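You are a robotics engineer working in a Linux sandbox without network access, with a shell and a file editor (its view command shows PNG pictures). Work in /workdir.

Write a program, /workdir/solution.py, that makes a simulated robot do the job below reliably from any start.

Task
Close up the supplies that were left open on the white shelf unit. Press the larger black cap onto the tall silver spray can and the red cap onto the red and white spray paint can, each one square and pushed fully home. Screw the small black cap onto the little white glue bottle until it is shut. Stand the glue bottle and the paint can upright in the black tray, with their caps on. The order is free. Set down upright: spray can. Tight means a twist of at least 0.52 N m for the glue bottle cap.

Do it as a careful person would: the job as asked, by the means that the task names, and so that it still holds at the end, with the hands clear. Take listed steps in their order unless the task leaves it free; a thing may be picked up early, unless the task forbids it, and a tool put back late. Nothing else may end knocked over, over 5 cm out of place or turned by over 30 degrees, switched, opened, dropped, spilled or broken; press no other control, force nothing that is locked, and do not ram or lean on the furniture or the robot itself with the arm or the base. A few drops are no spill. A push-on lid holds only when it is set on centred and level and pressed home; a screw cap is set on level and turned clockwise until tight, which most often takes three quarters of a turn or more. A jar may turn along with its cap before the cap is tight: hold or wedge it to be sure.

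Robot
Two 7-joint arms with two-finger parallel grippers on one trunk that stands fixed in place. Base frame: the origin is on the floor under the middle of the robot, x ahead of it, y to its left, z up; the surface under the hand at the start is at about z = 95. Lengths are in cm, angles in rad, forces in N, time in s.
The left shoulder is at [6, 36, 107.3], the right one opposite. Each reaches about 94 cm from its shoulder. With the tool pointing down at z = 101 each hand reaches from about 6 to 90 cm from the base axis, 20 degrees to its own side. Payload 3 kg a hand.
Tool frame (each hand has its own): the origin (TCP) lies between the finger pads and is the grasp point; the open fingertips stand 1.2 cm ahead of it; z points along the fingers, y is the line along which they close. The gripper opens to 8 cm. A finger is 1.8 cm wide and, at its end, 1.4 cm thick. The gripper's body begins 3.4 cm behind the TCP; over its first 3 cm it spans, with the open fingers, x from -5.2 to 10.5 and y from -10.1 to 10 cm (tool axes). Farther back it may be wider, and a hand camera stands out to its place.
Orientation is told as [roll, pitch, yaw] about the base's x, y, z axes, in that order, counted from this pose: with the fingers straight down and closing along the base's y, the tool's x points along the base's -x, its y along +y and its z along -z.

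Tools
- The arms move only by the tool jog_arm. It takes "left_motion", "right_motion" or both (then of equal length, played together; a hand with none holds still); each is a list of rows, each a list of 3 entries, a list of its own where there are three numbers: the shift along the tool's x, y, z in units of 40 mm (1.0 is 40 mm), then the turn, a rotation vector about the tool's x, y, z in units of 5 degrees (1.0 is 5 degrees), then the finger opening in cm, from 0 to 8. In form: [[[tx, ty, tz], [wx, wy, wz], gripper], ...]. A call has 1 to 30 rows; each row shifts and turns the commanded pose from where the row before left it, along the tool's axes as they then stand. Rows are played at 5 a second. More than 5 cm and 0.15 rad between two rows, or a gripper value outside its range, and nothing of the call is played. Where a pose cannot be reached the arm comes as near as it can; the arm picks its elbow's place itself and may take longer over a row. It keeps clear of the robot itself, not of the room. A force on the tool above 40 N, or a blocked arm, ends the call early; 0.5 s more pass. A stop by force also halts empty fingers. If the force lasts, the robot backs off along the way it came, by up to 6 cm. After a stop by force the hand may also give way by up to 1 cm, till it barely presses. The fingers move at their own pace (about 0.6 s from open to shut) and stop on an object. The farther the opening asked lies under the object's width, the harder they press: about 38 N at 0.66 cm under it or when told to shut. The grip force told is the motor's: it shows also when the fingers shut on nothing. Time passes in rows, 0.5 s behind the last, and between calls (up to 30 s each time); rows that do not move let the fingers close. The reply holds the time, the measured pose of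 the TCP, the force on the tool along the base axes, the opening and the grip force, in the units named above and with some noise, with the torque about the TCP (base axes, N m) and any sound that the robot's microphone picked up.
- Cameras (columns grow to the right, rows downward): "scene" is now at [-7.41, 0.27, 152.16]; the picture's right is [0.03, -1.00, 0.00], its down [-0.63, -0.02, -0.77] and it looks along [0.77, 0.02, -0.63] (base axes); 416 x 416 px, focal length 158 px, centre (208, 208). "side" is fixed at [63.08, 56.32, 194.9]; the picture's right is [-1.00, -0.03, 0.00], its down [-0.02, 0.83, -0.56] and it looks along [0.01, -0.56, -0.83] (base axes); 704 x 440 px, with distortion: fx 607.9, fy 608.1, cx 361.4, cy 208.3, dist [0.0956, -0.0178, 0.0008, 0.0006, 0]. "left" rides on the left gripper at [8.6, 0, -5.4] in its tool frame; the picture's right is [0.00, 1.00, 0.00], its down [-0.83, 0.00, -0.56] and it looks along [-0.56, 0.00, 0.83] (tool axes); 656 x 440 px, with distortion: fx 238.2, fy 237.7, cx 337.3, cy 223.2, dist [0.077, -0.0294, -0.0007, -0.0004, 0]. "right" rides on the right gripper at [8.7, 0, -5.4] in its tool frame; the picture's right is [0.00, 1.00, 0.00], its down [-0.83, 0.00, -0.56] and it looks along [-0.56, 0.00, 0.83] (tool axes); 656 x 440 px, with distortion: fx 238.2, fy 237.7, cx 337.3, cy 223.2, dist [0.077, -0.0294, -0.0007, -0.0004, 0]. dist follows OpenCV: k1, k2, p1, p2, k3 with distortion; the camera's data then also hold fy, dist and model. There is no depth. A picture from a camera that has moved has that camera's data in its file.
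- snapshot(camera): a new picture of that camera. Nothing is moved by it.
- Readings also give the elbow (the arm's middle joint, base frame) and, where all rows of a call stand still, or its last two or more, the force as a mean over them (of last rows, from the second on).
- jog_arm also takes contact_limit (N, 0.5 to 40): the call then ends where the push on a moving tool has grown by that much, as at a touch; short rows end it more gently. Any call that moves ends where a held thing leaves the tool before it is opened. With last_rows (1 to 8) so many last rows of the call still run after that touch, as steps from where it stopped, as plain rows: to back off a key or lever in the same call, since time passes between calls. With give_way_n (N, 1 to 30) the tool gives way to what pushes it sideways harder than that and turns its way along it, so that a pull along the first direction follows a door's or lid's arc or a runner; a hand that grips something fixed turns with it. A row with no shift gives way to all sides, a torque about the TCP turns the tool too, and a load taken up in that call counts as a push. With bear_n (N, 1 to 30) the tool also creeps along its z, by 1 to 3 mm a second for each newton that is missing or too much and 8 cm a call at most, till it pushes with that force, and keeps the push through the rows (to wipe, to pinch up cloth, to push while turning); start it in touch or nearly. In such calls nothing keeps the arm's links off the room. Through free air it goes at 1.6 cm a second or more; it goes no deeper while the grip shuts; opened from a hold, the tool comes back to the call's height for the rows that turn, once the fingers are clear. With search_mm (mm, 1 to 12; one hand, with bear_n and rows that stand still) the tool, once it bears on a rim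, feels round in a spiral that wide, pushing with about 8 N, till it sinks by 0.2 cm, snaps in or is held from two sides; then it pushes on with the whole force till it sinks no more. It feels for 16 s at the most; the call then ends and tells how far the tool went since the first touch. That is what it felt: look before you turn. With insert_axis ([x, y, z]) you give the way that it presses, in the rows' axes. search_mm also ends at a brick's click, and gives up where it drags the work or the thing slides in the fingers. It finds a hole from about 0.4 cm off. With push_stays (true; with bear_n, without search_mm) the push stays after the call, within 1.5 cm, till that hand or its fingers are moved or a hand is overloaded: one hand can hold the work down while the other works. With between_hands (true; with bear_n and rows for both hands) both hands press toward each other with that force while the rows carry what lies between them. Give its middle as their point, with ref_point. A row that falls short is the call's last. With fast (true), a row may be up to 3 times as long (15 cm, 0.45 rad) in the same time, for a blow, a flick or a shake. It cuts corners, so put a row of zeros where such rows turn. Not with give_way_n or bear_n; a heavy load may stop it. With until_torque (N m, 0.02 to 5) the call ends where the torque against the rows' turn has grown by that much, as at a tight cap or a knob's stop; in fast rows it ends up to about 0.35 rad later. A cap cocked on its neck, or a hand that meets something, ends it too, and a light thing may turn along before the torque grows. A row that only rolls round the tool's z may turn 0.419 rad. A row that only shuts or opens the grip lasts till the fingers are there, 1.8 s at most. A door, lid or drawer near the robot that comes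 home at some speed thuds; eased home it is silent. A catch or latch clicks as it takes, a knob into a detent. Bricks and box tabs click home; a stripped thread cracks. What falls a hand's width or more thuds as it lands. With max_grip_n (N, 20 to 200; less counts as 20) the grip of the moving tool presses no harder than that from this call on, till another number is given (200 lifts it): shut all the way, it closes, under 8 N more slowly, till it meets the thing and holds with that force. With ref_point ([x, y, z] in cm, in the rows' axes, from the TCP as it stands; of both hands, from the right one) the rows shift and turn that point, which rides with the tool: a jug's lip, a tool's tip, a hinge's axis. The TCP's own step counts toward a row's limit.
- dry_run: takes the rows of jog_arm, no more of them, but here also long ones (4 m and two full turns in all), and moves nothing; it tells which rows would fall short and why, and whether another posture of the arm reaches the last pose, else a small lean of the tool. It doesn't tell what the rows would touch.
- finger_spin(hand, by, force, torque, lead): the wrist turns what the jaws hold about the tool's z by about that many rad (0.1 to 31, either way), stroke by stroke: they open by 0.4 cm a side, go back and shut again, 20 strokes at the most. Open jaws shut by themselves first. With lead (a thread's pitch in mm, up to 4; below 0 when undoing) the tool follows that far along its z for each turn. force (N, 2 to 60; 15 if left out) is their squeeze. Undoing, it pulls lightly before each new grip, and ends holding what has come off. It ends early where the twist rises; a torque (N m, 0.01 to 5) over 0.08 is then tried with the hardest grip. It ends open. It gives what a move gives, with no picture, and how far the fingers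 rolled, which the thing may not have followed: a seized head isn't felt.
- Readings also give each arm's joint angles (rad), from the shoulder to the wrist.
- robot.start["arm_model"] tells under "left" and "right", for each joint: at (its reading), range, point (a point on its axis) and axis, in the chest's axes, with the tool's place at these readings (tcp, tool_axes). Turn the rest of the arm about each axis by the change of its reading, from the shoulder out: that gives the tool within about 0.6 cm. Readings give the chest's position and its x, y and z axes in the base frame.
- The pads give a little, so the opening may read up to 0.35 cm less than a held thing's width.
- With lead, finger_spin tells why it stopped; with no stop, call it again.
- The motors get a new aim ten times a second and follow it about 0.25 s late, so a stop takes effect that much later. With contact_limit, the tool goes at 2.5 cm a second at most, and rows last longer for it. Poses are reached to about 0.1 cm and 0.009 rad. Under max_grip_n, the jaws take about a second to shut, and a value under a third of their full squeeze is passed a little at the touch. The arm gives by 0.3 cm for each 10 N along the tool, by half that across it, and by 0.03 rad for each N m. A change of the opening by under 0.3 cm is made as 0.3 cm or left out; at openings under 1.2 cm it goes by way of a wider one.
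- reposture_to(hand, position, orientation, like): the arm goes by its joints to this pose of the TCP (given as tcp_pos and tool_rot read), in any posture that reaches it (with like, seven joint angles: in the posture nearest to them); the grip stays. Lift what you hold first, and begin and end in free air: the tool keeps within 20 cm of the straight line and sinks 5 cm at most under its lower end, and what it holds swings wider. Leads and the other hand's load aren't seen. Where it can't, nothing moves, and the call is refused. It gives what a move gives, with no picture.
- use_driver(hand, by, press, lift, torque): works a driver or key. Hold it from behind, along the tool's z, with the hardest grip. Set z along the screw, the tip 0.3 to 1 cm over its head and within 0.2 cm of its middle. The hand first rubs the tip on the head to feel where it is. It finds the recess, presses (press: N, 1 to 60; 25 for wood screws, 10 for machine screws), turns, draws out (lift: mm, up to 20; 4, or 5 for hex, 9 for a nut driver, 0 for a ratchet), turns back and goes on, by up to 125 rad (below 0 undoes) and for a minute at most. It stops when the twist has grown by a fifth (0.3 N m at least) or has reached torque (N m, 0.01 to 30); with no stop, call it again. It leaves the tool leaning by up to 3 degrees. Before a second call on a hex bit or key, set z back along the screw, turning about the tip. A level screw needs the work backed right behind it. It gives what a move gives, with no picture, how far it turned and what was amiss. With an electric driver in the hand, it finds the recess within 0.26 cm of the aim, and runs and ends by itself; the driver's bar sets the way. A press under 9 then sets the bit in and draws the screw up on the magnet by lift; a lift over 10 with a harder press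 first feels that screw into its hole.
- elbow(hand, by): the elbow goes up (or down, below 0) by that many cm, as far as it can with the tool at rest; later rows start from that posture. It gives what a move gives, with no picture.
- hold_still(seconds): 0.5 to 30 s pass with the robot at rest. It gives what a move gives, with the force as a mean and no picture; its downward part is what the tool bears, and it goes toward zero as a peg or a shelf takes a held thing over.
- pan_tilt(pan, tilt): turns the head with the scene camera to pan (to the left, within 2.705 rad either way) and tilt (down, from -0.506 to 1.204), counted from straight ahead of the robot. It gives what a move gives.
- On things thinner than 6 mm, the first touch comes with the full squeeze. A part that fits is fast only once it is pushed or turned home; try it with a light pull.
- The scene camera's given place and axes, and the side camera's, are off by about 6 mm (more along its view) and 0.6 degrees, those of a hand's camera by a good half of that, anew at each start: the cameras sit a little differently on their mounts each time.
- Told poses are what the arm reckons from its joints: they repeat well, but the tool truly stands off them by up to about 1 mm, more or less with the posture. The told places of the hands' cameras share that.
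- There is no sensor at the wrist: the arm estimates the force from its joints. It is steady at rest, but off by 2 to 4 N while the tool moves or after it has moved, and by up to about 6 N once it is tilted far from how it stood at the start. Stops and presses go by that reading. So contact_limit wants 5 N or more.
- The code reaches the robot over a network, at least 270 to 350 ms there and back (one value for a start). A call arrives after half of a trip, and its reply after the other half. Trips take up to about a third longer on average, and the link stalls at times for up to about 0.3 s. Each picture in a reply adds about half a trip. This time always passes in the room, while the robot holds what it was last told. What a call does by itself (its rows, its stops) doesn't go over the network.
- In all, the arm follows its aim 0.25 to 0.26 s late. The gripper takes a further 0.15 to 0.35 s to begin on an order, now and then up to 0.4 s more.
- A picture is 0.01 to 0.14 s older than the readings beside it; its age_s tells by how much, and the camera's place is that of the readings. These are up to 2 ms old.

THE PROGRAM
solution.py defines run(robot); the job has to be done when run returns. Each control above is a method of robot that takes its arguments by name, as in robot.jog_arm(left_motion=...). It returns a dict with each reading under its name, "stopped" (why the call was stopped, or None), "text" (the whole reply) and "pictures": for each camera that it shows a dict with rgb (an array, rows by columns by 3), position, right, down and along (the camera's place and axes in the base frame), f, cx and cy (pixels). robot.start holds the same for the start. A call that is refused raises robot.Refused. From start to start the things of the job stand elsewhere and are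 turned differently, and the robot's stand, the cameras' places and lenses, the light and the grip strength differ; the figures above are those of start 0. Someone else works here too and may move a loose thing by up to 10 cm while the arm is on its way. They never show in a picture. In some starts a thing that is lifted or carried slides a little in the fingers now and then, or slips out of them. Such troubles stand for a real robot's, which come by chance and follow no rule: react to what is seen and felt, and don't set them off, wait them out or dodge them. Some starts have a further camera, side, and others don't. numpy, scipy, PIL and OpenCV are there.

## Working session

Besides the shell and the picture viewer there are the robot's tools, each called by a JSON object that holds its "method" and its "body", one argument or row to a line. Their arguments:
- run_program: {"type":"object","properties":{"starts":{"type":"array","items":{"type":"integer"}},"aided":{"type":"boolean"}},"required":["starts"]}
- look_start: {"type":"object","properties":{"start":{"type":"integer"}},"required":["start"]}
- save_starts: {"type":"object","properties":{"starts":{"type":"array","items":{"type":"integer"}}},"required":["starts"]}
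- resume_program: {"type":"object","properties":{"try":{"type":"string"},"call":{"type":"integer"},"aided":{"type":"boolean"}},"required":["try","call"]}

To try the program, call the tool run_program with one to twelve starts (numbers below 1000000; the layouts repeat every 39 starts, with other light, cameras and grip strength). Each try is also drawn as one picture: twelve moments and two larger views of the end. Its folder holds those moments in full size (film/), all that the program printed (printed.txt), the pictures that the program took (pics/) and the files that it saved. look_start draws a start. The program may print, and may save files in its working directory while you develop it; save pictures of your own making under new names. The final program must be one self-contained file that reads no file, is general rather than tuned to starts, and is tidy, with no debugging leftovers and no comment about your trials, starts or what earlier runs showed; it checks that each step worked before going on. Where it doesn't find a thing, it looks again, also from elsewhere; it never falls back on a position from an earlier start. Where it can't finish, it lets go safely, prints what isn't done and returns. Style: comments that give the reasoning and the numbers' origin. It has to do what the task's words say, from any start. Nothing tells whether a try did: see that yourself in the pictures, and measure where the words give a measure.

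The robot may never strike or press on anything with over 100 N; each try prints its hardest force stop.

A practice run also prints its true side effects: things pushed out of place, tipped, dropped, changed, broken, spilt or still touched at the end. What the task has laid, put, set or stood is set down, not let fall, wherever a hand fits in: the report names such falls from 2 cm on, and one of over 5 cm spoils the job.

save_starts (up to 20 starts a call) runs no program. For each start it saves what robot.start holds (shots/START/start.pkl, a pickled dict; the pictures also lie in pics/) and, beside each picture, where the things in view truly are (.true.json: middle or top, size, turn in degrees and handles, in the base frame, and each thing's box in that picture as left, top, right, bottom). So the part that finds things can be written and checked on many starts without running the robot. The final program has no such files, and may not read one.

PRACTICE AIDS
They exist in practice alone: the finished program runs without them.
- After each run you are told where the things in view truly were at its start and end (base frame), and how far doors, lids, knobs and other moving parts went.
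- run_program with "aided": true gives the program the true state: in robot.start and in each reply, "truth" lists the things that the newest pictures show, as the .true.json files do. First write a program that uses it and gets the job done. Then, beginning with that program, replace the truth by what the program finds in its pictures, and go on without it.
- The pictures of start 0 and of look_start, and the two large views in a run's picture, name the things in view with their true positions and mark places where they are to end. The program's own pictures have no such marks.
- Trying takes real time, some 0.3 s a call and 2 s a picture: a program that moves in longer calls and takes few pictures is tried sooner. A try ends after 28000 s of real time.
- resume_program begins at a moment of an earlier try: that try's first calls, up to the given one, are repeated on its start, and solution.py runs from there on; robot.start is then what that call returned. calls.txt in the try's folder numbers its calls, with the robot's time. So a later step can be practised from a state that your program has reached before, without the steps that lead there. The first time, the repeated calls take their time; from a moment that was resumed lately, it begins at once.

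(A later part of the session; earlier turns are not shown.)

```bash
cd /workdir && cat src/h_job.py
```

```text
# ---------------------------------------------------------------------------------------------
# The job
# ---------------------------------------------------------------------------------------------

SEEN = 0.25                 # a fit of a thing that is there scores 0.4 to 0.9, of bare ground under 0.15
VEIL = 30.0                 # the silver can with its cap, which is the tallest thing of the job
# The glue cap has 0.1 cm of play on the neck. Where it meets the rim instead, these places are tried.
DABS = [about_z(2 * np.pi * k / count) @ [radius, 0, 0] for radius, count in ((0, 1), (0.13, 6), (0.26, 12))
        for k in range(count)]
TIGHT = 0.68                # N m: the task's 0.52 and twice the noise of a torque reading


class Job:
    def __init__(self, robot):
        self.body = Body(robot)
        self.first_views = [self.body.view(camera, robot.start) for camera in CAMERAS]
        self.world = World(Top(self.first_views))
        self.missing = {}           # things that have to be searched for
        self.errand = None          # where a thing that is only being moved aside has to go

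    # ----- getting about -----

    def room(self, hand, veil=0.0):
        peer = other(hand)
        balls = body_balls(peer, self.body.posture(peer), tool_balls(self.body.width(peer), self.world.load[peer]))
        return self.world.room(hand, balls=balls, veil=veil)

    def travel(self, hand, goal, veil=0.0):
        """Take the arm to a posture by a free way; False if there is none."""
        body = self.body
        if abs(body.posture(hand) - goal).max() < 0.03:
            return True
        path = self.room(hand, veil).route(body.posture(hand), goal, body.width(hand), self.world.load[hand])
        for start, end in zip(path or [], (path or [])[1:]):
            for q in pieces(hand, start, end):
                body.swing(hand, q)
                self.check_hold(hand)
        return path is not None

    def park(self, hand, veil=0.0):
        if not self.travel(hand, self.world.parking[hand], veil):
            raise Surprise(f"the {hand} arm has no free way back")

    def visit(self, hand, stations, leg):
        """Go to the end of that leg of the best station that can be got to, and give the station."""
        for station in by_nearness(stations, self.body.posture(hand), leg)[:12:2]:
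            if self.travel(hand, station.trails[leg][-1]):
                return station

    def check_hold(self, hand):
        load = self.world.load[hand]
        if load and self.body.width(hand) < grip_width(load) - 1.5:
            self.world.load[hand], self.missing[load.name] = None, Thing(load.name, load.shape)
            raise Surprise(f"the {load.name} has left the {hand} hand")

    def held(self, hand):
        """The hand's load in base axes."""
        (tcp, axes), load = self.body.pose(hand), self.world.load[hand]
        return load.at(tcp + axes @ load.foot, axes @ load.axes)

    def pose_for(self, hand, load, foot):
        """The pose nearest to the present one at which a load stands upright on `foot`."""
        axes = self.body.pose(hand)[1]
        axes = turned(np.cross(axes @ load.axes[:, 2], UP)) @ axes
        return foot - axes @ load.foot, axes

    # ----- seeing -----

    def around(self, name):
        """Everything that could hide the named thing."""
        things = list(self.world.things.values()) + [self.held(hand) for hand in HANDS if self.world.load[hand]]
        return [thing for thing in things if thing.name != name]

    def vantages(self, hand, along):
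        """Postures from which a hand's camera sees the top around a point `along` its length: two
        aslant from either side and two from straight above, all higher than the tallest thing."""
        top = self.world.top
        way = (top.middle + along * top.axes[:, 0] - SHOULDER[hand]) * [1, 1, 0]
        heading, distance = np.arctan2(way[1], way[0]), np.clip(np.linalg.norm(way) - 12, 45, 60)
        for ahead, aside, turn, lean in ((-4, -12, 50, 0), (8, 8, 180, -35), (-10, -8, 180, -35), (-4, 12, -50, 0)):
            tcp = SHOULDER[hand] * [1, 1, 0] + about_z(heading) @ [distance + ahead, aside, TOP + VEIL + 9]
            q = easiest(hand, tcp, tool_axes(heading + np.radians(turn), np.radians(lean)))
            if q is not None:
                yield q

    def tour(self, hands, along):
        views = []
        for hand in hands:
            self.park(other(hand), VEIL)
            views += [self.body.view(hand) for q in self.vantages(hand, along) if self.travel(hand, q, VEIL)]
            self.park(hand, VEIL)
        return views + [self.body.view("scene")]

    def detect(self, views, least):
        """Search the pictures for the missing things."""
        for name in [name for name in SHAPES if name in self.missing]:
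            found = search(self.missing[name], views, self.around(name), self.world.top)
            if found and found.match > least:
                self.world.things[name] = found
                del self.missing[name]

    def survey(self):
        """Find all things and correct the cameras. Before that is done the fits are poor, so a first
        search only serves the cameras and is repeated. If things are amiss, look from elsewhere."""
        world, views = self.world, self.first_views
        for along in (-38, -52, -15):
            views = views + self.tour(HANDS, along)
            for least in (0.08, SEEN):
                world.things, self.missing = {}, {name: Thing(name, shape) for name, shape in SHAPES.items()}
                self.detect(views, least)
                round_things = [thing for thing in world.things.values() if thing.shape is not TRAY]
                self.body.mounts = calibrate([(view, thing, self.around(thing.name)) for view in views
                                              for thing in round_things], self.body.mounts)
            if not self.missing:
                return

    def confirm(self, name, views):
        """Measure a standing thing anew in close pictures."""
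        thing = self.world.things[name]
        found = fit(thing, views, self.around(name), self.world.top)
        if found.match < SEEN:
            self.missing[name] = self.world.things.pop(name)
            raise Surprise(f"the {name} is not where it was")
        self.world.things[name] = found
        return found

    def gauge(self, hand, view):
        """Measure how the load sits in the fingers: it may have slid on the pads or swung about them."""
        (tcp, axes), load = self.body.pose(hand), self.held(hand)
        x, y, z = axes.T
        doubt = freedom([0.3 * x, 0.3 * z, 0.1 * y], [0.03 * y], tcp + PAD * z - load.foot)
        fit(load, [view], self.around(load.name), self.world.top, doubt)
        found = fit(load, [view], self.around(load.name), self.world.top, freedom([0.3 * x, 0.3 * y]), 0.4)
        if found.match > SEEN and load.name in SEATS:
            self.world.load[hand].foot[1] = (found.foot - tcp) @ y
        return found.match > SEEN

    def find_missing(self):
        """Look for lost things: first from where the cameras are, then from above with a free hand."""
        free = [hand for hand in HANDS if not self.world.load[hand]]
        views = [self.body.view(camera) for camera in CAMERAS]
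        self.detect(views, 0.4)
        for along in (-38, -52, -15):
            if self.missing:
                views += self.tour(free, along)
                self.detect(views, SEEN)

    # ----- handling -----

    def take(self, carry):
        _, hand, load, pick, _ = carry
        body, world, name = self.body, self.world, load.name
        self.park(other(hand))
        body.fingers(hand, wide(load))
        if not self.travel(hand, pick.trails[0][-1]):
            raise Surprise(f"there is no free way to the {name}")
        thing = self.confirm(name, [body.view(hand)])
        body.glide(hand, *self.pose_for(hand, load, thing.foot), contact_limit=12)
        fit(thing, [body.view(hand)], self.around(name), world.top)
        # The thin push-on caps get the gentlest squeeze that the gripper has.
        width = body.fingers(hand, 0, 20 if name in ("red cap", "black cap") else 200)
        if not -1.3 < width - grip_width(load) < 0.5:
            body.fingers(hand, 8.0)
            body.jog(hand, -BACK * body.pose(hand)[1][:, 2])
            self.missing[name] = world.things.pop(name)
            raise Surprise(f"the fingers did not get the {name}")
        # The jaws centre what they take; across them it stays where it stood.
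        tcp, axes = body.pose(hand)
        world.load[hand] = thing.at((thing.foot - tcp) @ axes * [1, 0, 1], axes.T)
        del world.things[name]
        body.jog(hand, (TRAY.height + 1.5 if world.in_tray(thing) else 3.5) * UP, pace=0.8)
        self.check_hold(hand)

    def lower(self, hand, foot, past, enough):
        """Bring the load down on `foot` in steps of 0.25 cm, which add 4 N each once it bears, until
        `enough(push, snapped)` or until it is `past` that place. Gives the push and whether it snapped."""
        body = self.body
        tcp, axes = self.pose_for(hand, self.world.load[hand], foot)
        body.glide(hand, tcp + 1.0 * UP, axes, exact=True, pace=0.8)
        # The force reading has an offset that depends on the way the arm last moved, so go down first.
        body.jog(hand, -0.4 * UP, rest=3)
        idle, push, snapped = body.reading(hand, "mean force")[2], 0.0, False
        for _ in range(20):
            miss = tcp - body.pose(hand)[0]
            if enough(push, snapped) or miss[2] > past:
                break
            # With the cap on its can the jaws may take hold in earnest; gently they slip at 22 N.
            grip = {"max_grip_n": 200} if push > 12 else {}
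            reply = body.jog(hand, [*(miss[:2] * 0.6 * (push < 3)), -0.25], rest=2, **grip)
            snapped |= "snap" in str(reply.get("heard"))
            if reply["stopped"]:
                raise Surprise(f"lowering was stopped: {reply['stopped']}")
            push = body.reading(hand, "mean force")[2] - idle
        return push, snapped

    def let_go(self, hand, push=0.0):
        """Take the push off, open, and draw back along the fingers."""
        body, load = self.body, self.world.load[hand]
        if push > 4:
            body.jog(hand, GIVE * (push - 3) * UP)
        body.fingers(hand, wide(load))
        self.world.load[hand] = None
        body.jog(hand, -BACK * body.pose(hand)[1][:, 2])

    def set_down(self, hand, stations):
        """Stand the load on the foot of one of the stations; False if none can be got to."""
        body, world, name = self.body, self.world, self.world.load[hand].name
        station = self.visit(hand, stations, 1)
        if station is None:
            return False
        view = body.view(hand)
        if station.foot[2] > TOP + 0.3:
            self.confirm("tray", [view])
        self.gauge(hand, view)
        push, _ = self.lower(hand, station.foot, 1.0, lambda push, _: push > 5)
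        if push < 5:
            raise Surprise(f"nothing took the weight of the {name}")
        world.things[name] = world.load[hand].at(station.foot, np.eye(3))
        self.let_go(hand, push)
        self.confirm(name, [body.view(hand)])
        return True

    def line_up(self, hand):
        """Bring the held cap just over its can or bottle, and measure both. Gives that can, or None."""
        body, world = self.body, self.world
        name = SEATS[world.load[hand].name][0]
        if self.visit(hand, world.capping(hand, world.load[hand]), 1) is None:
            return None
        can = self.confirm(name, [body.view(hand)])
        body.glide(hand, *self.pose_for(hand, world.load[hand], can.foot + (can.shape.height + 1.0) * UP))
        self.gauge(hand, body.view(hand))
        return can

    def cap_is_on(self, can, cap):
        self.world.things[can.name] = Thing(can.name, can.shape.topped(cap.shape, SEATS[cap.name][1])).at(can.foot)

    def press_cap(self, hand):
        cap, can = self.world.load[hand], self.line_up(hand)
        if can is None:
            return False
        # Push fits take up to 25 N, and the arm stops itself at 40 N.
        push, snapped = self.lower(hand, can.foot + SEATS[cap.name][1] * UP, 0.5,
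                                   lambda push, snapped: push > (20 if snapped else 30))
        if not snapped:
            self.body.jog(hand, (can.shape.height + 2.0 - self.held(hand).foot[2] + TOP + GIVE * push) * UP, pace=0.6)
            raise Surprise(f"the {cap.name} did not snap on")
        self.cap_is_on(can, cap)
        self.let_go(hand, push)
        self.confirm(can.name, [self.body.view(hand)])
        return True

    def start_thread(self, hand):
        """Set the glue cap on the neck, turn it into the thread and lift the bottle by it."""
        body, world = self.body, self.world
        cap, bottle = world.load[hand], self.line_up(hand)
        if bottle is None:
            return False
        tcp, axes = self.pose_for(hand, world.load[hand], bottle.foot + BOTTLE.height * UP)
        for dab in DABS:
            body.glide(hand, tcp + dab + 0.3 * UP, axes, exact=True, pace=0.6)
            body.jog(hand, -0.75 * UP, pace=0.25)
            if tcp[2] - body.pose(hand)[0][2] > 0.25:
                break
            body.jog(hand, 0.7 * UP)
        else:
            body.jog(hand, 1.5 * UP)
            raise Surprise("the glue cap did not go onto the neck")
        body.jog(hand, rest=3, bear_n=12)
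        body.jog(hand, turn=STROKE * UP, rest=2, bear_n=12)
        self.cap_is_on(bottle, cap)
        (tcp, axes), bottle = body.pose(hand), world.things.pop(bottle.name)
        world.load[hand], world.started = bottle.at((bottle.foot - tcp) @ axes, axes.T), True
        body.jog(hand, 4.5 * UP, pace=0.6)
        view = body.view(hand)
        self.gauge(hand, view)
        fit(Thing("glue bottle", BOTTLE).at(bottle.foot), [view], [], world.top)
        return True

    def twist(self, hand):
        """The torque against a clockwise turn of the cap, as each of the two hands feels it."""
        return np.array([self.body.reading(hand, "torque")[2], -self.body.reading(other(hand), "torque")[2]])

    def tighten(self, hand):
        """Hold the bottle in the other hand and turn the cap until both hands feel that it is tight."""
        body, world, helper = self.body, self.world, other(hand)
        station = self.visit(hand, world.meeting(hand, world.load[hand]), 0)
        if station is None:
            return False
        hold = body_grip(world.load[hand])
        body.fingers(helper, wide(hold))
        if not self.travel(helper, station.helper.trails[0][-1]):
            raise Surprise("there is no free way to the bottle for the second hand")
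        self.gauge(hand, body.view(helper))
        bottle = self.held(hand)
        tcp, axes = self.pose_for(helper, hold, bottle.foot + 3.5 * (bottle.axes[:, 2] - UP))
        body.glide(helper, tcp, axes, exact=True)
        if abs(body.fingers(helper, 0) - grip_width(hold)) > 0.6:
            raise Surprise("the second hand did not get the bottle")
        for stroke in range(5):
            body.fingers(hand, wide(world.load[hand]))
            if stroke:
                body.jog(hand, turn=-(STROKE + 0.1) * UP)
            idle = []
            for _ in range(3):
                body.jog(hand, turn=0.033 * UP, rest=2)
                idle.append(self.twist(hand))
            body.fingers(hand, 0)
            twists = []
            while len(twists) < STROKE / 0.1 and not world.tight:
                body.jog(hand, turn=0.1 * UP, rest=2)
                twists.append(self.twist(hand) - np.mean(idle, 0))
                world.tight = len(twists) > 1 and np.mean(twists[-2:], 0).min() > TIGHT
            if world.tight:
                break
        body.fingers(helper, wide(hold))
        body.jog(helper, -BACK * axes[:, 2])
        self.park(helper)
        return True

    def deliver(self, hand):
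        """Do with the hand's load what the job wants done with it, or else put it down again."""
        world, load = self.world, self.world.load[hand]
        if self.errand is not None:
            goal, self.errand = Goal(0.0, self.errand), None
            done = self.set_down(hand, world.standing(hand, load, [goal]))
        elif load.name == "glue cap":
            done = self.start_thread(hand)
        elif load.name in SEATS:
            done = self.press_cap(hand)
        elif load.name == "glue bottle" and not world.tight:
            done = world.started and self.tighten(hand)
        else:
            done = self.set_down(hand, world.stowing(hand, load))
        if not done and not self.set_down(hand, world.standing(hand, load, world.free_goals(load, self.held(hand).foot))):
            raise Surprise(f"there is no place for the {load.name}")

    def undone(self):
        world = self.world
        known = {**self.missing, **world.things}
        left = [f"the {cap} is not on" for cap in SEATS if cap in known]
        left += ["the glue cap is not tight"] * (not world.tight)
        return left + [f"the {name} is not in the tray" for name in ("glue bottle", "paint can")
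                       if name not in world.things or "tray" not in world.things or not world.in_tray(world.things[name])]

    def advance(self):
        """Do the next thing that there is to do; False if there is none, or none that can be done."""
        world = self.world
        if self.missing:
            self.find_missing()
        hand = next((hand for hand in HANDS if world.load[hand]), None)
        if self.missing or not (hand or self.undone()):
            return False
        if hand:
            self.deliver(hand)
            return True
        carry, self.errand = world.next_step(), None
        if carry is None:
            carry = world.detour()
            self.errand = carry and carry.place.foot
        if carry:
            self.take(carry)
        return carry is not None

    def work(self):
        self.survey()
        surprises = 0
        while surprises < 4:
            try:
                if not self.advance():
                    break
            except Surprise as surprise:
                print("Looking again:", surprise)
                surprises += 1
        for hand in HANDS:
            self.park(hand)


def run(robot):
    job = Job(robot)
    try:
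        job.work()
    except Surprise as surprise:
        print("Stopped:", surprise)
    print("; ".join(job.undone()) or "Done.")
```

```bash
cd /workdir && cat src/a_head.py src/b_arm.py src/c_shapes.py src/g_body.py
```

```text
"""Cap two spray cans and a glue bottle, then stand the bottle and the paint can in the tray.

The program has four layers: a model of the arms, vision that fits known shapes to the
pictures, a planner that keeps the arms clear of what was seen, and the job itself.
Lengths are in cm, forces in N and angles in rad unless a name or comment says degrees.
"""
import heapq
import itertools
import warnings
from collections import namedtuple

import cv2
import numpy as np
from scipy.ndimage import maximum_filter
from scipy.spatial.distance import cdist
from scipy.spatial.transform import Rotation

UP = np.array([0.0, 0.0, 1.0])
TOP = 95.0                  # height of the shelf unit's top, from the task
TOP_SIZE = (127, 64)        # its length and depth, measured in the pictures
HANDS = ("left", "right")


def unit(v):
    return v / (np.linalg.norm(v, axis=-1, keepdims=True) + 1e-9)


def about_z(angle):
    c, s = np.cos(angle), np.sin(angle)
    o = 0 * c
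    return np.stack([c, -s, o, s, c, o, o, o, o + 1], -1).reshape(np.shape(c) + (3, 3))


def about_y(angle):
    c, s = np.cos(angle), np.sin(angle)
    o = 0 * c
    return np.stack([c, o, s, o, o + 1, o, -s, o, c], -1).reshape(np.shape(c) + (3, 3))


def turned(rotation_vector):
    return Rotation.from_rotvec(rotation_vector).as_matrix()


def turn_of(matrix):
    return Rotation.from_matrix(matrix).as_rotvec()


# ---------------------------------------------------------------------------------------------
# The arms
# ---------------------------------------------------------------------------------------------

# Link lengths, as robot.start["arm_model"] gives them: shoulder to elbow, elbow to wrist and
# wrist to TCP, each in its own link's axes. The left arm's joints 1, 3, 5 and 7 count backwards.
UPPER_ARM = np.array([8.25, 0.0, 31.6])
FOREARM = np.array([-8.25, 0.0, 38.4])
WRIST = np.array([-8.8, 0.0, 20.7])
ARM_LENGTH = np.linalg.norm(UPPER_ARM) + np.linalg.norm(FOREARM)
SHOULDER = {"left": np.array([6.0, 36.0, 107.3]), "right": np.array([6.0, -36.0, 107.3])}
JOINT_SIGN = {"left": np.array([-1.0, 1, -1, 1, -1, 1, -1]), "right": np.ones(7)}
JOINT_LOW = np.array([-2.862, -1.728, -2.862, 0.105, -2.862, -0.576, -3.648])
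JOINT_HIGH = np.array([2.862, 1.728, 2.862, 3.037, 2.862, 3.124, 2.077])
FINGERS_DOWN = np.diag([-1.0, 1.0, -1.0])     # the tool's axes at roll = pitch = yaw = 0

# The gripper as balls (x, y, z, radius) in the tool's axes, after the sizes in the task.
GRIPPER_BALLS = np.array(
    [(x, y, -4.5, 1.15) for x in (-1.0, 1.0) for y in np.linspace(-9.2, 9.2, 9)]      # palm
    + [(0.0, y, -8.4, 2.6) for y in np.linspace(-7.9, 7.9, 5)]                        # body
    + [(-3.5, 0.0, -6.4, 2.4)]                                                        # its box
    + [(0.0, 0.0, z, 4.8) for z in (-14.0, -18.0, -22.0)]                             # flange
    + [(0.0, y, -13.0, 2.8) for y in (-7.0, 7.0)]                                     # plug
    + [(4.4, 0.0, -8.8, 1.3), (6.6, 0.0, -7.7, 1.3), (9.2, 0.0, -6.4, 2.2)])          # camera
# One finger; y counts from the face of its pad.
FINGER_BALLS = np.array([(0.0, 0.7, 0.3, 1.15), (0.0, 1.3, -1.2, 1.3), (0.0, 1.5, -2.6, 1.4)])
# The forearm in the axes of its last link; it bulges to one side, taken here as both.
FOREARM_BALLS = np.array(
    [(0.0, 0.0, 0.0, 6.2), (0.0, 0.0, -22.0, 6.3), (0.0, 0.0, -30.0, 6.3)]
    + [(0.0, s * y, z, r) for s in (-1, 1) for y, z, r in ((7.0, 0.0, 6.0), (7.5, -8.5, 4.5), (5.5, -16.0, 5.0))])


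def tool_axes(heading, lean):
    """Axes of a tool whose jaws close level. Its camera lies behind it along `heading`;
    a positive lean tips the fingers ahead, a negative one back, under the camera."""
    return about_z(heading) @ about_y(-np.asarray(lean, float)) @ FINGERS_DOWN


def links(hand, q):
    """Place and axes of the TCP, and the inner points of the arm, for any array of postures."""
    q = np.asarray(q) * JOINT_SIGN[hand]
    r1 = about_z(q[..., 0])
    r3 = r1 @ about_y(q[..., 1]) @ about_z(q[..., 2])
    r4 = r3 @ about_y(q[..., 3])
    r5 = r4 @ about_z(q[..., 4])
    r6 = r5 @ about_y(q[..., 5])
    elbow = SHOULDER[hand] + r3 @ UPPER_ARM
    wrist = elbow + r4 @ FOREARM
    joint_axes = [r1[..., 2], r1[..., 1], r3[..., 2], r3[..., 1], r5[..., 2], r5[..., 1], r6[..., 2]]
    return dict(tcp=wrist + r6 @ WRIST, axes=r6 @ about_z(q[..., 6]), elbow=elbow, wrist=wrist,
                forearm=r5, joint_axes=np.stack(joint_axes, -2))


def slack(q):
    """How far the joint nearest to one of its stops is from it."""
    return np.minimum(q - JOINT_LOW, JOINT_HIGH - q).min(-1)


def postures(hand, tcp, axes, step=0.06):
    """All postures that put the tool there, in closed form for each angle of the last joint."""
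    q7 = np.arange(JOINT_LOW[6], JOINT_HIGH[6], step) * JOINT_SIGN[hand][6]
    r6 = axes @ about_z(-q7)
    span = tcp - r6 @ WRIST - SHOULDER[hand]
    a, b = np.linalg.norm(UPPER_ARM), np.linalg.norm(FOREARM)
    straight = np.arccos(UPPER_ARM @ FOREARM / (a * b))
    with np.errstate(invalid="ignore"):
        q4 = straight + np.arccos(((span * span).sum(1) - a * a - b * b) / (2 * a * b))
        span4 = about_y(-q4) @ UPPER_ARM + FOREARM
        span6 = np.einsum("nji,nj->ni", r6, span)
        spread = np.arccos(span4[:, 2] / np.hypot(span6[:, 0], span6[:, 2]))
    found = []
    for side in (1, -1):
        q6 = (np.arctan2(-span6[:, 0], span6[:, 2]) + side * spread + 1.5) % (2 * np.pi) - 1.5
        span5 = np.einsum("nij,nj->ni", about_y(q6), span6)
        q5 = np.arctan2(span5[:, 1], -span5[:, 0])
        r3 = r6 @ about_y(-q6) @ about_z(-q5) @ about_y(-q4)
        for s in (1, -1):
            found.append(np.stack([np.arctan2(s * r3[:, 1, 2], s * r3[:, 0, 2]),
                                   s * np.arccos(np.clip(r3[:, 2, 2], -1, 1)),
                                   np.arctan2(s * r3[:, 2, 1], -s * r3[:, 2, 0]), q4, q5, q6, q7], 1))
    q = np.concatenate(found) * JOINT_SIGN[hand]
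    return q[slack(q) > 0.05]


def follow(hand, q, tcp, axes, steps=4):
    """Move postures toward tool poses by the least joint motion, as jog_arm does.
    Returns the postures and whether each one got there."""
    q = np.array(q, float)
    for _ in range(steps + 1):
        arm = links(hand, q)
        pivots = np.stack([arm["elbow"] * 0 + SHOULDER[hand]] * 3 + [arm["elbow"]] + [arm["wrist"]] * 2
                          + [arm["tcp"]], -2)
        spin = arm["joint_axes"] * JOINT_SIGN[hand][:, None]
        # 30 cm of shift weigh as much as 1 rad of turn.
        jacobian = np.concatenate([np.cross(spin, arm["tcp"][..., None, :] - pivots) / 30, spin], -1)
        twist = 0.5 * np.cross(arm["axes"], axes, axis=-2).sum(-1)
        miss = np.concatenate([(tcp - arm["tcp"]) / 30, twist], -1)
        normal = jacobian.swapaxes(-1, -2) @ jacobian + 1e-4 * np.eye(6)
        change = (jacobian @ np.linalg.solve(normal, miss[..., None]))[..., 0]
        q += change / np.maximum(1, abs(change).max(-1, keepdims=True) / 0.4)
    return q, np.linalg.norm(miss, axis=-1) < 0.004


def gripper_balls(opening):
    fingers = [(FINGER_BALLS + [0, opening / 2, 0, 0]) * [1, side, 1, 1] for side in (1, -1)]
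    return np.concatenate(fingers + [GRIPPER_BALLS])


def placed(balls, origin, axes):
    """Balls given in a frame, for any array of such frames, in base axes."""
    centres = balls[:, :3] @ axes.swapaxes(-1, -2) + origin[..., None, :]
    return np.concatenate([centres, np.broadcast_to(balls[:, 3:], centres.shape[:-1] + (1,))], -1)


def arm_balls(hand, arm):
    """Balls that cover the arm from the shoulder to the wrist."""
    share = np.array([0.0, 0.35, 0.7, 1.0])[:, None]
    upper = SHOULDER[hand] + share * (arm["elbow"] - SHOULDER[hand])[..., None, :]
    upper = np.concatenate([upper, np.full(upper.shape[:-1] + (1,), 9.0)], -1)
    return np.concatenate([placed(FOREARM_BALLS, arm["wrist"], arm["forearm"]), upper], -2)


# ---------------------------------------------------------------------------------------------
# The things
# ---------------------------------------------------------------------------------------------

def corner(a, b):
    """Distance from a right-angled corner, given the distances from its two faces."""
    return np.where((a > 0) & (b > 0), np.sqrt(a * a + b * b), np.maximum(a, b))


class Turned:
    """A round shape. Each row of its profile, from the foot up, gives a radius, a height, whether
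    that ring shows as a line, and the colour of the surface from there to the next row."""

    def __init__(self, *profile):
        self.profile = profile
        self.r, self.h = np.array([row[:2] for row in profile], float).T
        self.radius, self.height = self.r.max(), self.h.max()
        # Outward normal (radial, axial) of the foot and of each band of the surface.
        self.normals = np.r_[[[0.0, -1.0]], unit(np.stack([np.diff(self.h), -np.diff(self.r)], 1))]

    def topped(self, cap, seat):
        """This shape with `cap` on it, the cap's rim at the height `seat`."""
        below = [row for row in self.profile if row[1] < seat - 0.05]
        neck = (np.interp(seat, self.h, self.r), seat, False, None)
        return Turned(*below, neck, *[(r, h + seat, line, colour) for r, h, line, colour in cap.profile])

    def frame(self, foot, axes, eye):
        """For each foot: axes toward the eye, across and up the shape, and the eye's place in them."""
        to_eye = eye - foot
        up = np.broadcast_to(axes[..., 2], to_eye.shape)
        height = (to_eye * up).sum(-1, keepdims=True)
        level = to_eye - height * up + 1e-4 * axes[..., 0]
        toward = unit(level)
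        frame = np.stack([toward, np.cross(up, toward), up], -2).astype(np.float32)
        return frame, np.linalg.norm(level, axis=-1, keepdims=True), height

    def outline(self, foot, axes, eye, pitch):
        """Points about `pitch` apart on the lines that the eye sees of the shape standing at each
        foot: its rings and its flanks. Gives the points, their tangents and which of them count."""
        frame, away, above = self.frame(foot, axes, eye)
        points, tangents, shown = [], [], []
        for k, (r, h, line, _) in enumerate(self.profile[:-1]):
            count = 4 * int(np.ceil(np.pi * max(r, 1.5) / pitch / 2))
            angle = (np.arange(count) + 0.5) * 2 * np.pi / count
            c, s = np.cos(angle), np.sin(angle)
            lower, upper = (nr * (away * c - r) + nh * (above - h) > 0 for nr, nh in self.normals[k:k + 2])
            points.append(np.stack([r * c, r * s, h + 0 * c], -1))
            tangents.append(np.stack([-s, c, 0 * c], -1))
            # A ring without a line of its own shows only where the surface turns away from the eye.
            shown.append((lower | upper) if line else (lower ^ upper))
            nr, nh = self.normals[k + 1]
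            dr, dh = self.r[k + 1] - r, self.h[k + 1] - h
            if nr > 0.2 and dh > 0.4 * pitch:
                c = (r * nr - (above - h) * nh) / (away * nr)
                count = int(np.ceil(min(dh / pitch, 25)))
                share = np.tile((np.arange(count) + 0.5) / count, 2)
                s = np.sqrt(np.maximum(1 - c * c, 0)) * np.repeat([1, -1], count)
                radius, o = r + share * dr, 0 * s
                points.append(np.stack([radius * c, radius * s, h + share * dh + o], -1))
                tangents.append(unit(np.stack([dr * c + o, dr * s, dh + o], -1)))
                shown.append(s != 0)
        points, tangents = (np.concatenate([np.broadcast_to(a, m.shape + (3,)) for a, m in zip(parts, shown)],
                                           -2, dtype=np.float32) @ frame for parts in (points, tangents))
        return points + foot[..., None, :].astype(np.float32), tangents, np.concatenate(shown, -1)

    def patches(self, foot, axes, eye):
        """Points on the coloured surfaces, their colours, and how large each patch looks."""
        frame, away, above = self.frame(foot, axes, eye)
        rows = [(k, share, angle) for k, row in enumerate(self.profile[:-1]) if row[3]
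                for share in (0.3, 0.7) for angle in (-2.2, -0.7, 0.0, 0.7, 2.2)]
        k, share, angle = (np.array(column) for column in zip(*rows))
        dr, dh = np.diff(self.r)[k], np.diff(self.h)[k]
        r, h = self.r[k] + share * dr, self.h[k] + share * dh
        facing = dh * (away * np.cos(angle) - r) - dr * (above - h)
        points = np.stack([r * np.cos(angle), r * np.sin(angle), h], -1).astype(np.float32) @ frame
        return points + foot[..., None, :], [self.profile[i][3] for i in k], np.maximum(facing, 0) * r

    def distance(self, local):
        """From points in the shape's own axes to the cylinder that just holds it."""
        x, y, z = np.moveaxis(local, -1, 0)
        return corner(np.sqrt(x * x + y * y) - self.radius, abs(z - self.height / 2) - self.height / 2)

    def hides(self, foot, axes, points, eye):
        """Which of the points lie behind the shape, as seen from the eye."""
        start, way = (points - foot) @ axes, (eye - points) @ axes
        a = (way[:, :2] ** 2).sum(1) + 1e-6
        middle = -(start[:, :2] * way[:, :2]).sum(1) / a
        half = np.sqrt(np.maximum(middle ** 2 + (self.radius ** 2 - (start[:, :2] ** 2).sum(1)) / a, 0))
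        ends = np.sort((np.array([0, self.height]) - start[:, 2:]) / (way[:, 2:] + 1e-6), 1)
        first = np.maximum(np.maximum(middle - half, ends[:, 0]), 0)
        last = np.minimum(np.minimum(middle + half, ends[:, 1]), 1)
        t = first[:, None] + (last - first)[:, None] * np.linspace(0.04, 0.96, 12)
        inside = start[:, None] + t[..., None] * way[:, None]
        depth = np.interp(inside[..., 2], self.h, self.r) - np.hypot(inside[..., 0], inside[..., 1])
        return (last - first > 0.003) & (depth.max(1) > 0.04)


class Tub:
    """The tray: an open box with a lip and rounded corners, its long side along its own y."""
    half = np.array([10.05, 15.55])     # to the outside of the lip
    inner = np.array([8.5, 14.0])     # to the inside of the walls, at the floor
    height, floor, radius = 7.0, 0.7, 18.0

    def outline(self, foot, axes, eye, pitch):
        points, tangents = [], []
        for k in (0, 1):
            along = np.arange(2.0 - self.half[k], self.half[k] - 1.9, 2 * pitch)    # short of the corners
            for side in (1, -1):
                points.append(np.outer(along, np.eye(3)[k]) + side * self.half[1 - k] * np.eye(3)[1 - k])
                tangents.append(np.tile(np.eye(3)[k], (len(along), 1)))
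        points, tangents = np.concatenate(points) + (self.height - 0.2) * UP, np.concatenate(tangents)
        points = points @ axes.swapaxes(-1, -2) + foot[..., None, :]
        tangents = np.broadcast_to(tangents @ axes.swapaxes(-1, -2), points.shape)
        return points, tangents, np.ones(points.shape[:-1], bool)

    def patches(self, foot, axes, eye):
        grid = np.array([(x, y, self.height) for x in np.linspace(-8, 8, 4) for y in np.linspace(-13.5, 13.5, 5)])
        points = grid @ axes.swapaxes(-1, -2) + foot[..., None, :]
        return points, ["black"] * len(grid), np.ones(points.shape[:-1])

    def distance(self, local):
        """From points in the tray's own axes to its walls or its floor."""
        x, y, z = abs(local[..., 0]), abs(local[..., 1]), local[..., 2]
        outside = corner(x - self.half[0], y - self.half[1])
        wall = np.maximum(outside, np.minimum(self.inner[0] - x, self.inner[1] - y))
        return np.minimum(corner(wall, z - self.height), corner(outside, z - self.floor))

    def hides(self, foot, axes, points, eye):
        """A point under the lip is hidden if the line of sight passes through a wall."""
        start, way = (points - foot) @ axes, (eye - points) @ axes
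        reach = np.clip((self.height - 0.3 - start[:, 2]) / np.maximum(way[:, 2], 1e-6), 0, 1)
        path = start[:, None] + (reach[:, None] * np.linspace(0, 1, 10))[..., None] * way[:, None]
        within = (abs(path[..., :2]) < self.half - 0.6).all(-1)
        return within.any(1) & ~within.all(1)


# Profiles measured in close pictures from the hand cameras, to about 0.5 mm.
HAIR_CAN = Turned((2.8, 0, True, "silver"), (2.8, 23.95, True, "silver"), (1.95, 25.95, True, None),
                  (0.6, 26.3, False, None), (0.88, 26.8, True, "white"), (0.88, 28.1, False, "white"),
                  (0, 28.15, False, None))
HAIR_CAP = Turned((2.82, 0, True, "black"), (2.82, 3.95, False, None), (2.55, 4.38, True, "black"),
                  (0, 4.4, False, None))
PAINT_CAN = Turned((3.3, 0, False, None), (3.3, 0.35, True, "red"), (3.3, 2.0, False, "white"),
                   (3.28, 14.45, True, "silver"), (2.65, 15.65, False, None), (1.9, 16.25, False, None),
                   (1.4, 16.5, False, None), (0.8, 16.52, False, None), (0.8, 17.8, False, "white"),
                   (0, 17.9, False, None))
PAINT_CAP = Turned((3.2, 0, True, "red"), (3.2, 4.7, False, None), (2.9, 5.12, False, "red"),
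                   (0, 5.15, False, None))
BOTTLE = Turned((2.1, 0, True, "white"), (2.1, 7.0, False, "white"), (1.87, 8.85, True, "black"),
                (1.62, 9.2, True, "white"), (1.57, 10.68, False, None), (1.45, 10.7, True, None),
                (0, 10.71, False, None))
BOTTLE_CAP = Turned((1.88, 0, True, "black"), (1.88, 1.6, True, "black"), (0, 1.62, False, None))
TRAY = Tub()


class Thing:
    """A shape with the place of its foot's middle and its axes; foot is None until it is found."""

    def __init__(self, name, shape):
        self.name, self.shape = name, shape
        self.foot, self.axes = None, np.eye(3)

    def at(self, foot, axes=None):
        copy = Thing(self.name, self.shape)
        copy.foot, copy.axes = np.array(foot, float), self.axes if axes is None else axes
        return copy


def overlap(first, second):
    """Whether two things on the top would have to stand in each other."""
    if first.shape is TRAY:
        first, second = second, first
    local = (first.foot + first.axes[:, 2] * first.shape.height / 2 - second.foot) @ second.axes
    if second.shape is TRAY:
        return (abs(local[:2]) < TRAY.half - 1).all()
    return second.shape.distance(local * [1, 1, 0]) < first.shape.radius - 1


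# ---------------------------------------------------------------------------------------------
# The robot's controls
# ---------------------------------------------------------------------------------------------

GIVE = 0.06                 # cm by which the command runs ahead of the tool for each newton of push


def pieces(hand, start, end):
    """Cut a straight move of the joints into pieces that reposture_to takes as they are: the tool
    has to keep within 20 cm of the straight line, and may not sink by 5 cm."""
    tcp = links(hand, np.linspace(start, end, 9))["tcp"]
    stray = np.linalg.norm(tcp - np.linspace(tcp[0], tcp[-1], 9), axis=1).max()
    if stray < 12 and min(tcp[0, 2], tcp[-1, 2]) - tcp[:, 2].min() < 2.5 and abs(end - start).max() < 2:
        return [end]
    middle = (start + end) / 2
    return pieces(hand, start, middle) + pieces(hand, middle, end)


class Surprise(Exception):
    """Something is not as it was expected to be, so the job has to look again and plan anew."""


class Body:
    """The robot's controls, with its latest readings and the corrections of its cameras."""

    def __init__(self, robot):
        self.robot, self.readings = robot, dict(robot.start)
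        self.opening = {hand: min(self.width(hand), 8.0) for hand in HANDS}     # as last asked
        self.mounts = np.zeros(MOUNT_DOUBT.shape)

    def call(self, control, **arguments):
        try:
            reply = getattr(self.robot, control)(**arguments)
        except self.robot.Refused as refusal:
            raise Surprise(f"{control} was refused: {refusal}") from refusal
        self.readings.update(reply)
        return reply

    def reading(self, hand, name):
        return np.array(self.readings[f"{hand}_{name}"], float)

    def pose(self, hand):
        return (self.reading(hand, "tcp_pos"),
                Rotation.from_euler("xyz", self.reading(hand, "tool_rot")).as_matrix() @ FINGERS_DOWN)

    def posture(self, hand):
        return self.reading(hand, "joint angles")

    def width(self, hand):
        return float(self.reading(hand, "grip_width"))

    def view(self, camera, reply=None):
        """A new picture, or the one in a reply, with the arms masked out."""
        reply = reply or self.call("snapshot", camera=camera)
        balls = [body_balls(hand, self.posture(hand), gripper_balls(self.width(hand))) for hand in HANDS]
        view = View(camera, reply["pictures"][camera], np.concatenate(balls))
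        view.remount(self.mounts)
        return view

    def jog(self, hand, shift=(0, 0, 0), turn=(0, 0, 0), pace=1.2, rest=0, **options):
        """Shift the tool along base axes, `pace` cm a row, while turning it about its own; then rest
        for some rows. The rows add to the pose last commanded, so a push that is there stays."""
        shift, turn = np.array(shift, float) @ self.pose(hand)[1], np.array(turn, float)
        count = int(np.ceil(max(np.linalg.norm(shift) / pace, np.linalg.norm(turn) / 0.1)))
        rows = [(shift @ turned(turn * k / count) / count, turn / count) for k in range(count)]
        rows = [[(s / 4).tolist(), (np.degrees(t) / 5).tolist(), self.opening[hand]]
                for s, t in rows + [(np.zeros(3), np.zeros(3))] * rest]
        reply = {"stopped": None}
        while rows and not reply["stopped"]:
            reply, rows = self.call("jog_arm", **{f"{hand}_motion": rows[:30]}, **options), rows[30:]
        return reply

    def glide(self, hand, tcp, axes, exact=False, **options):
        """Go straight to a pose through free air; if it is to be exact, take out what is left over."""
        for attempt in range(3 if exact else 1):
            here, now = self.pose(hand)
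            if attempt and np.linalg.norm(tcp - here) < 0.05:
                break
            stopped = self.jog(hand, tcp - here, turn_of(now.T @ axes), **options)["stopped"]
            if stopped or np.linalg.norm(tcp - self.pose(hand)[0]) > 1.0:
                raise Surprise(f"the {hand} hand did not get through: {stopped or 'it fell short'}")

    def swing(self, hand, q):
        """Go to a posture by the joints."""
        arm = links(hand, q)
        with warnings.catch_warnings():
            warnings.simplefilter("ignore")     # a level tool has many sets of angles, and any will do
            angles = Rotation.from_matrix(arm["axes"] @ FINGERS_DOWN).as_euler("xyz")
        reply = self.call("reposture_to", hand=hand, position=arm["tcp"].tolist(), orientation=angles.tolist(),
                          like=q.tolist())
        if reply["stopped"] or abs(self.posture(hand) - q).max() > 0.25:
            raise Surprise(f"the {hand} arm did not get through: {reply['stopped'] or 'it fell short'}")

    def fingers(self, hand, opening, squeeze=200):
        """Set the opening, or with 0 shut the fingers with that squeeze. Gives the width reached."""
        self.opening[hand] = float(opening)
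        self.jog(hand, rest=3, max_grip_n=squeeze)
        return self.width(hand)
```

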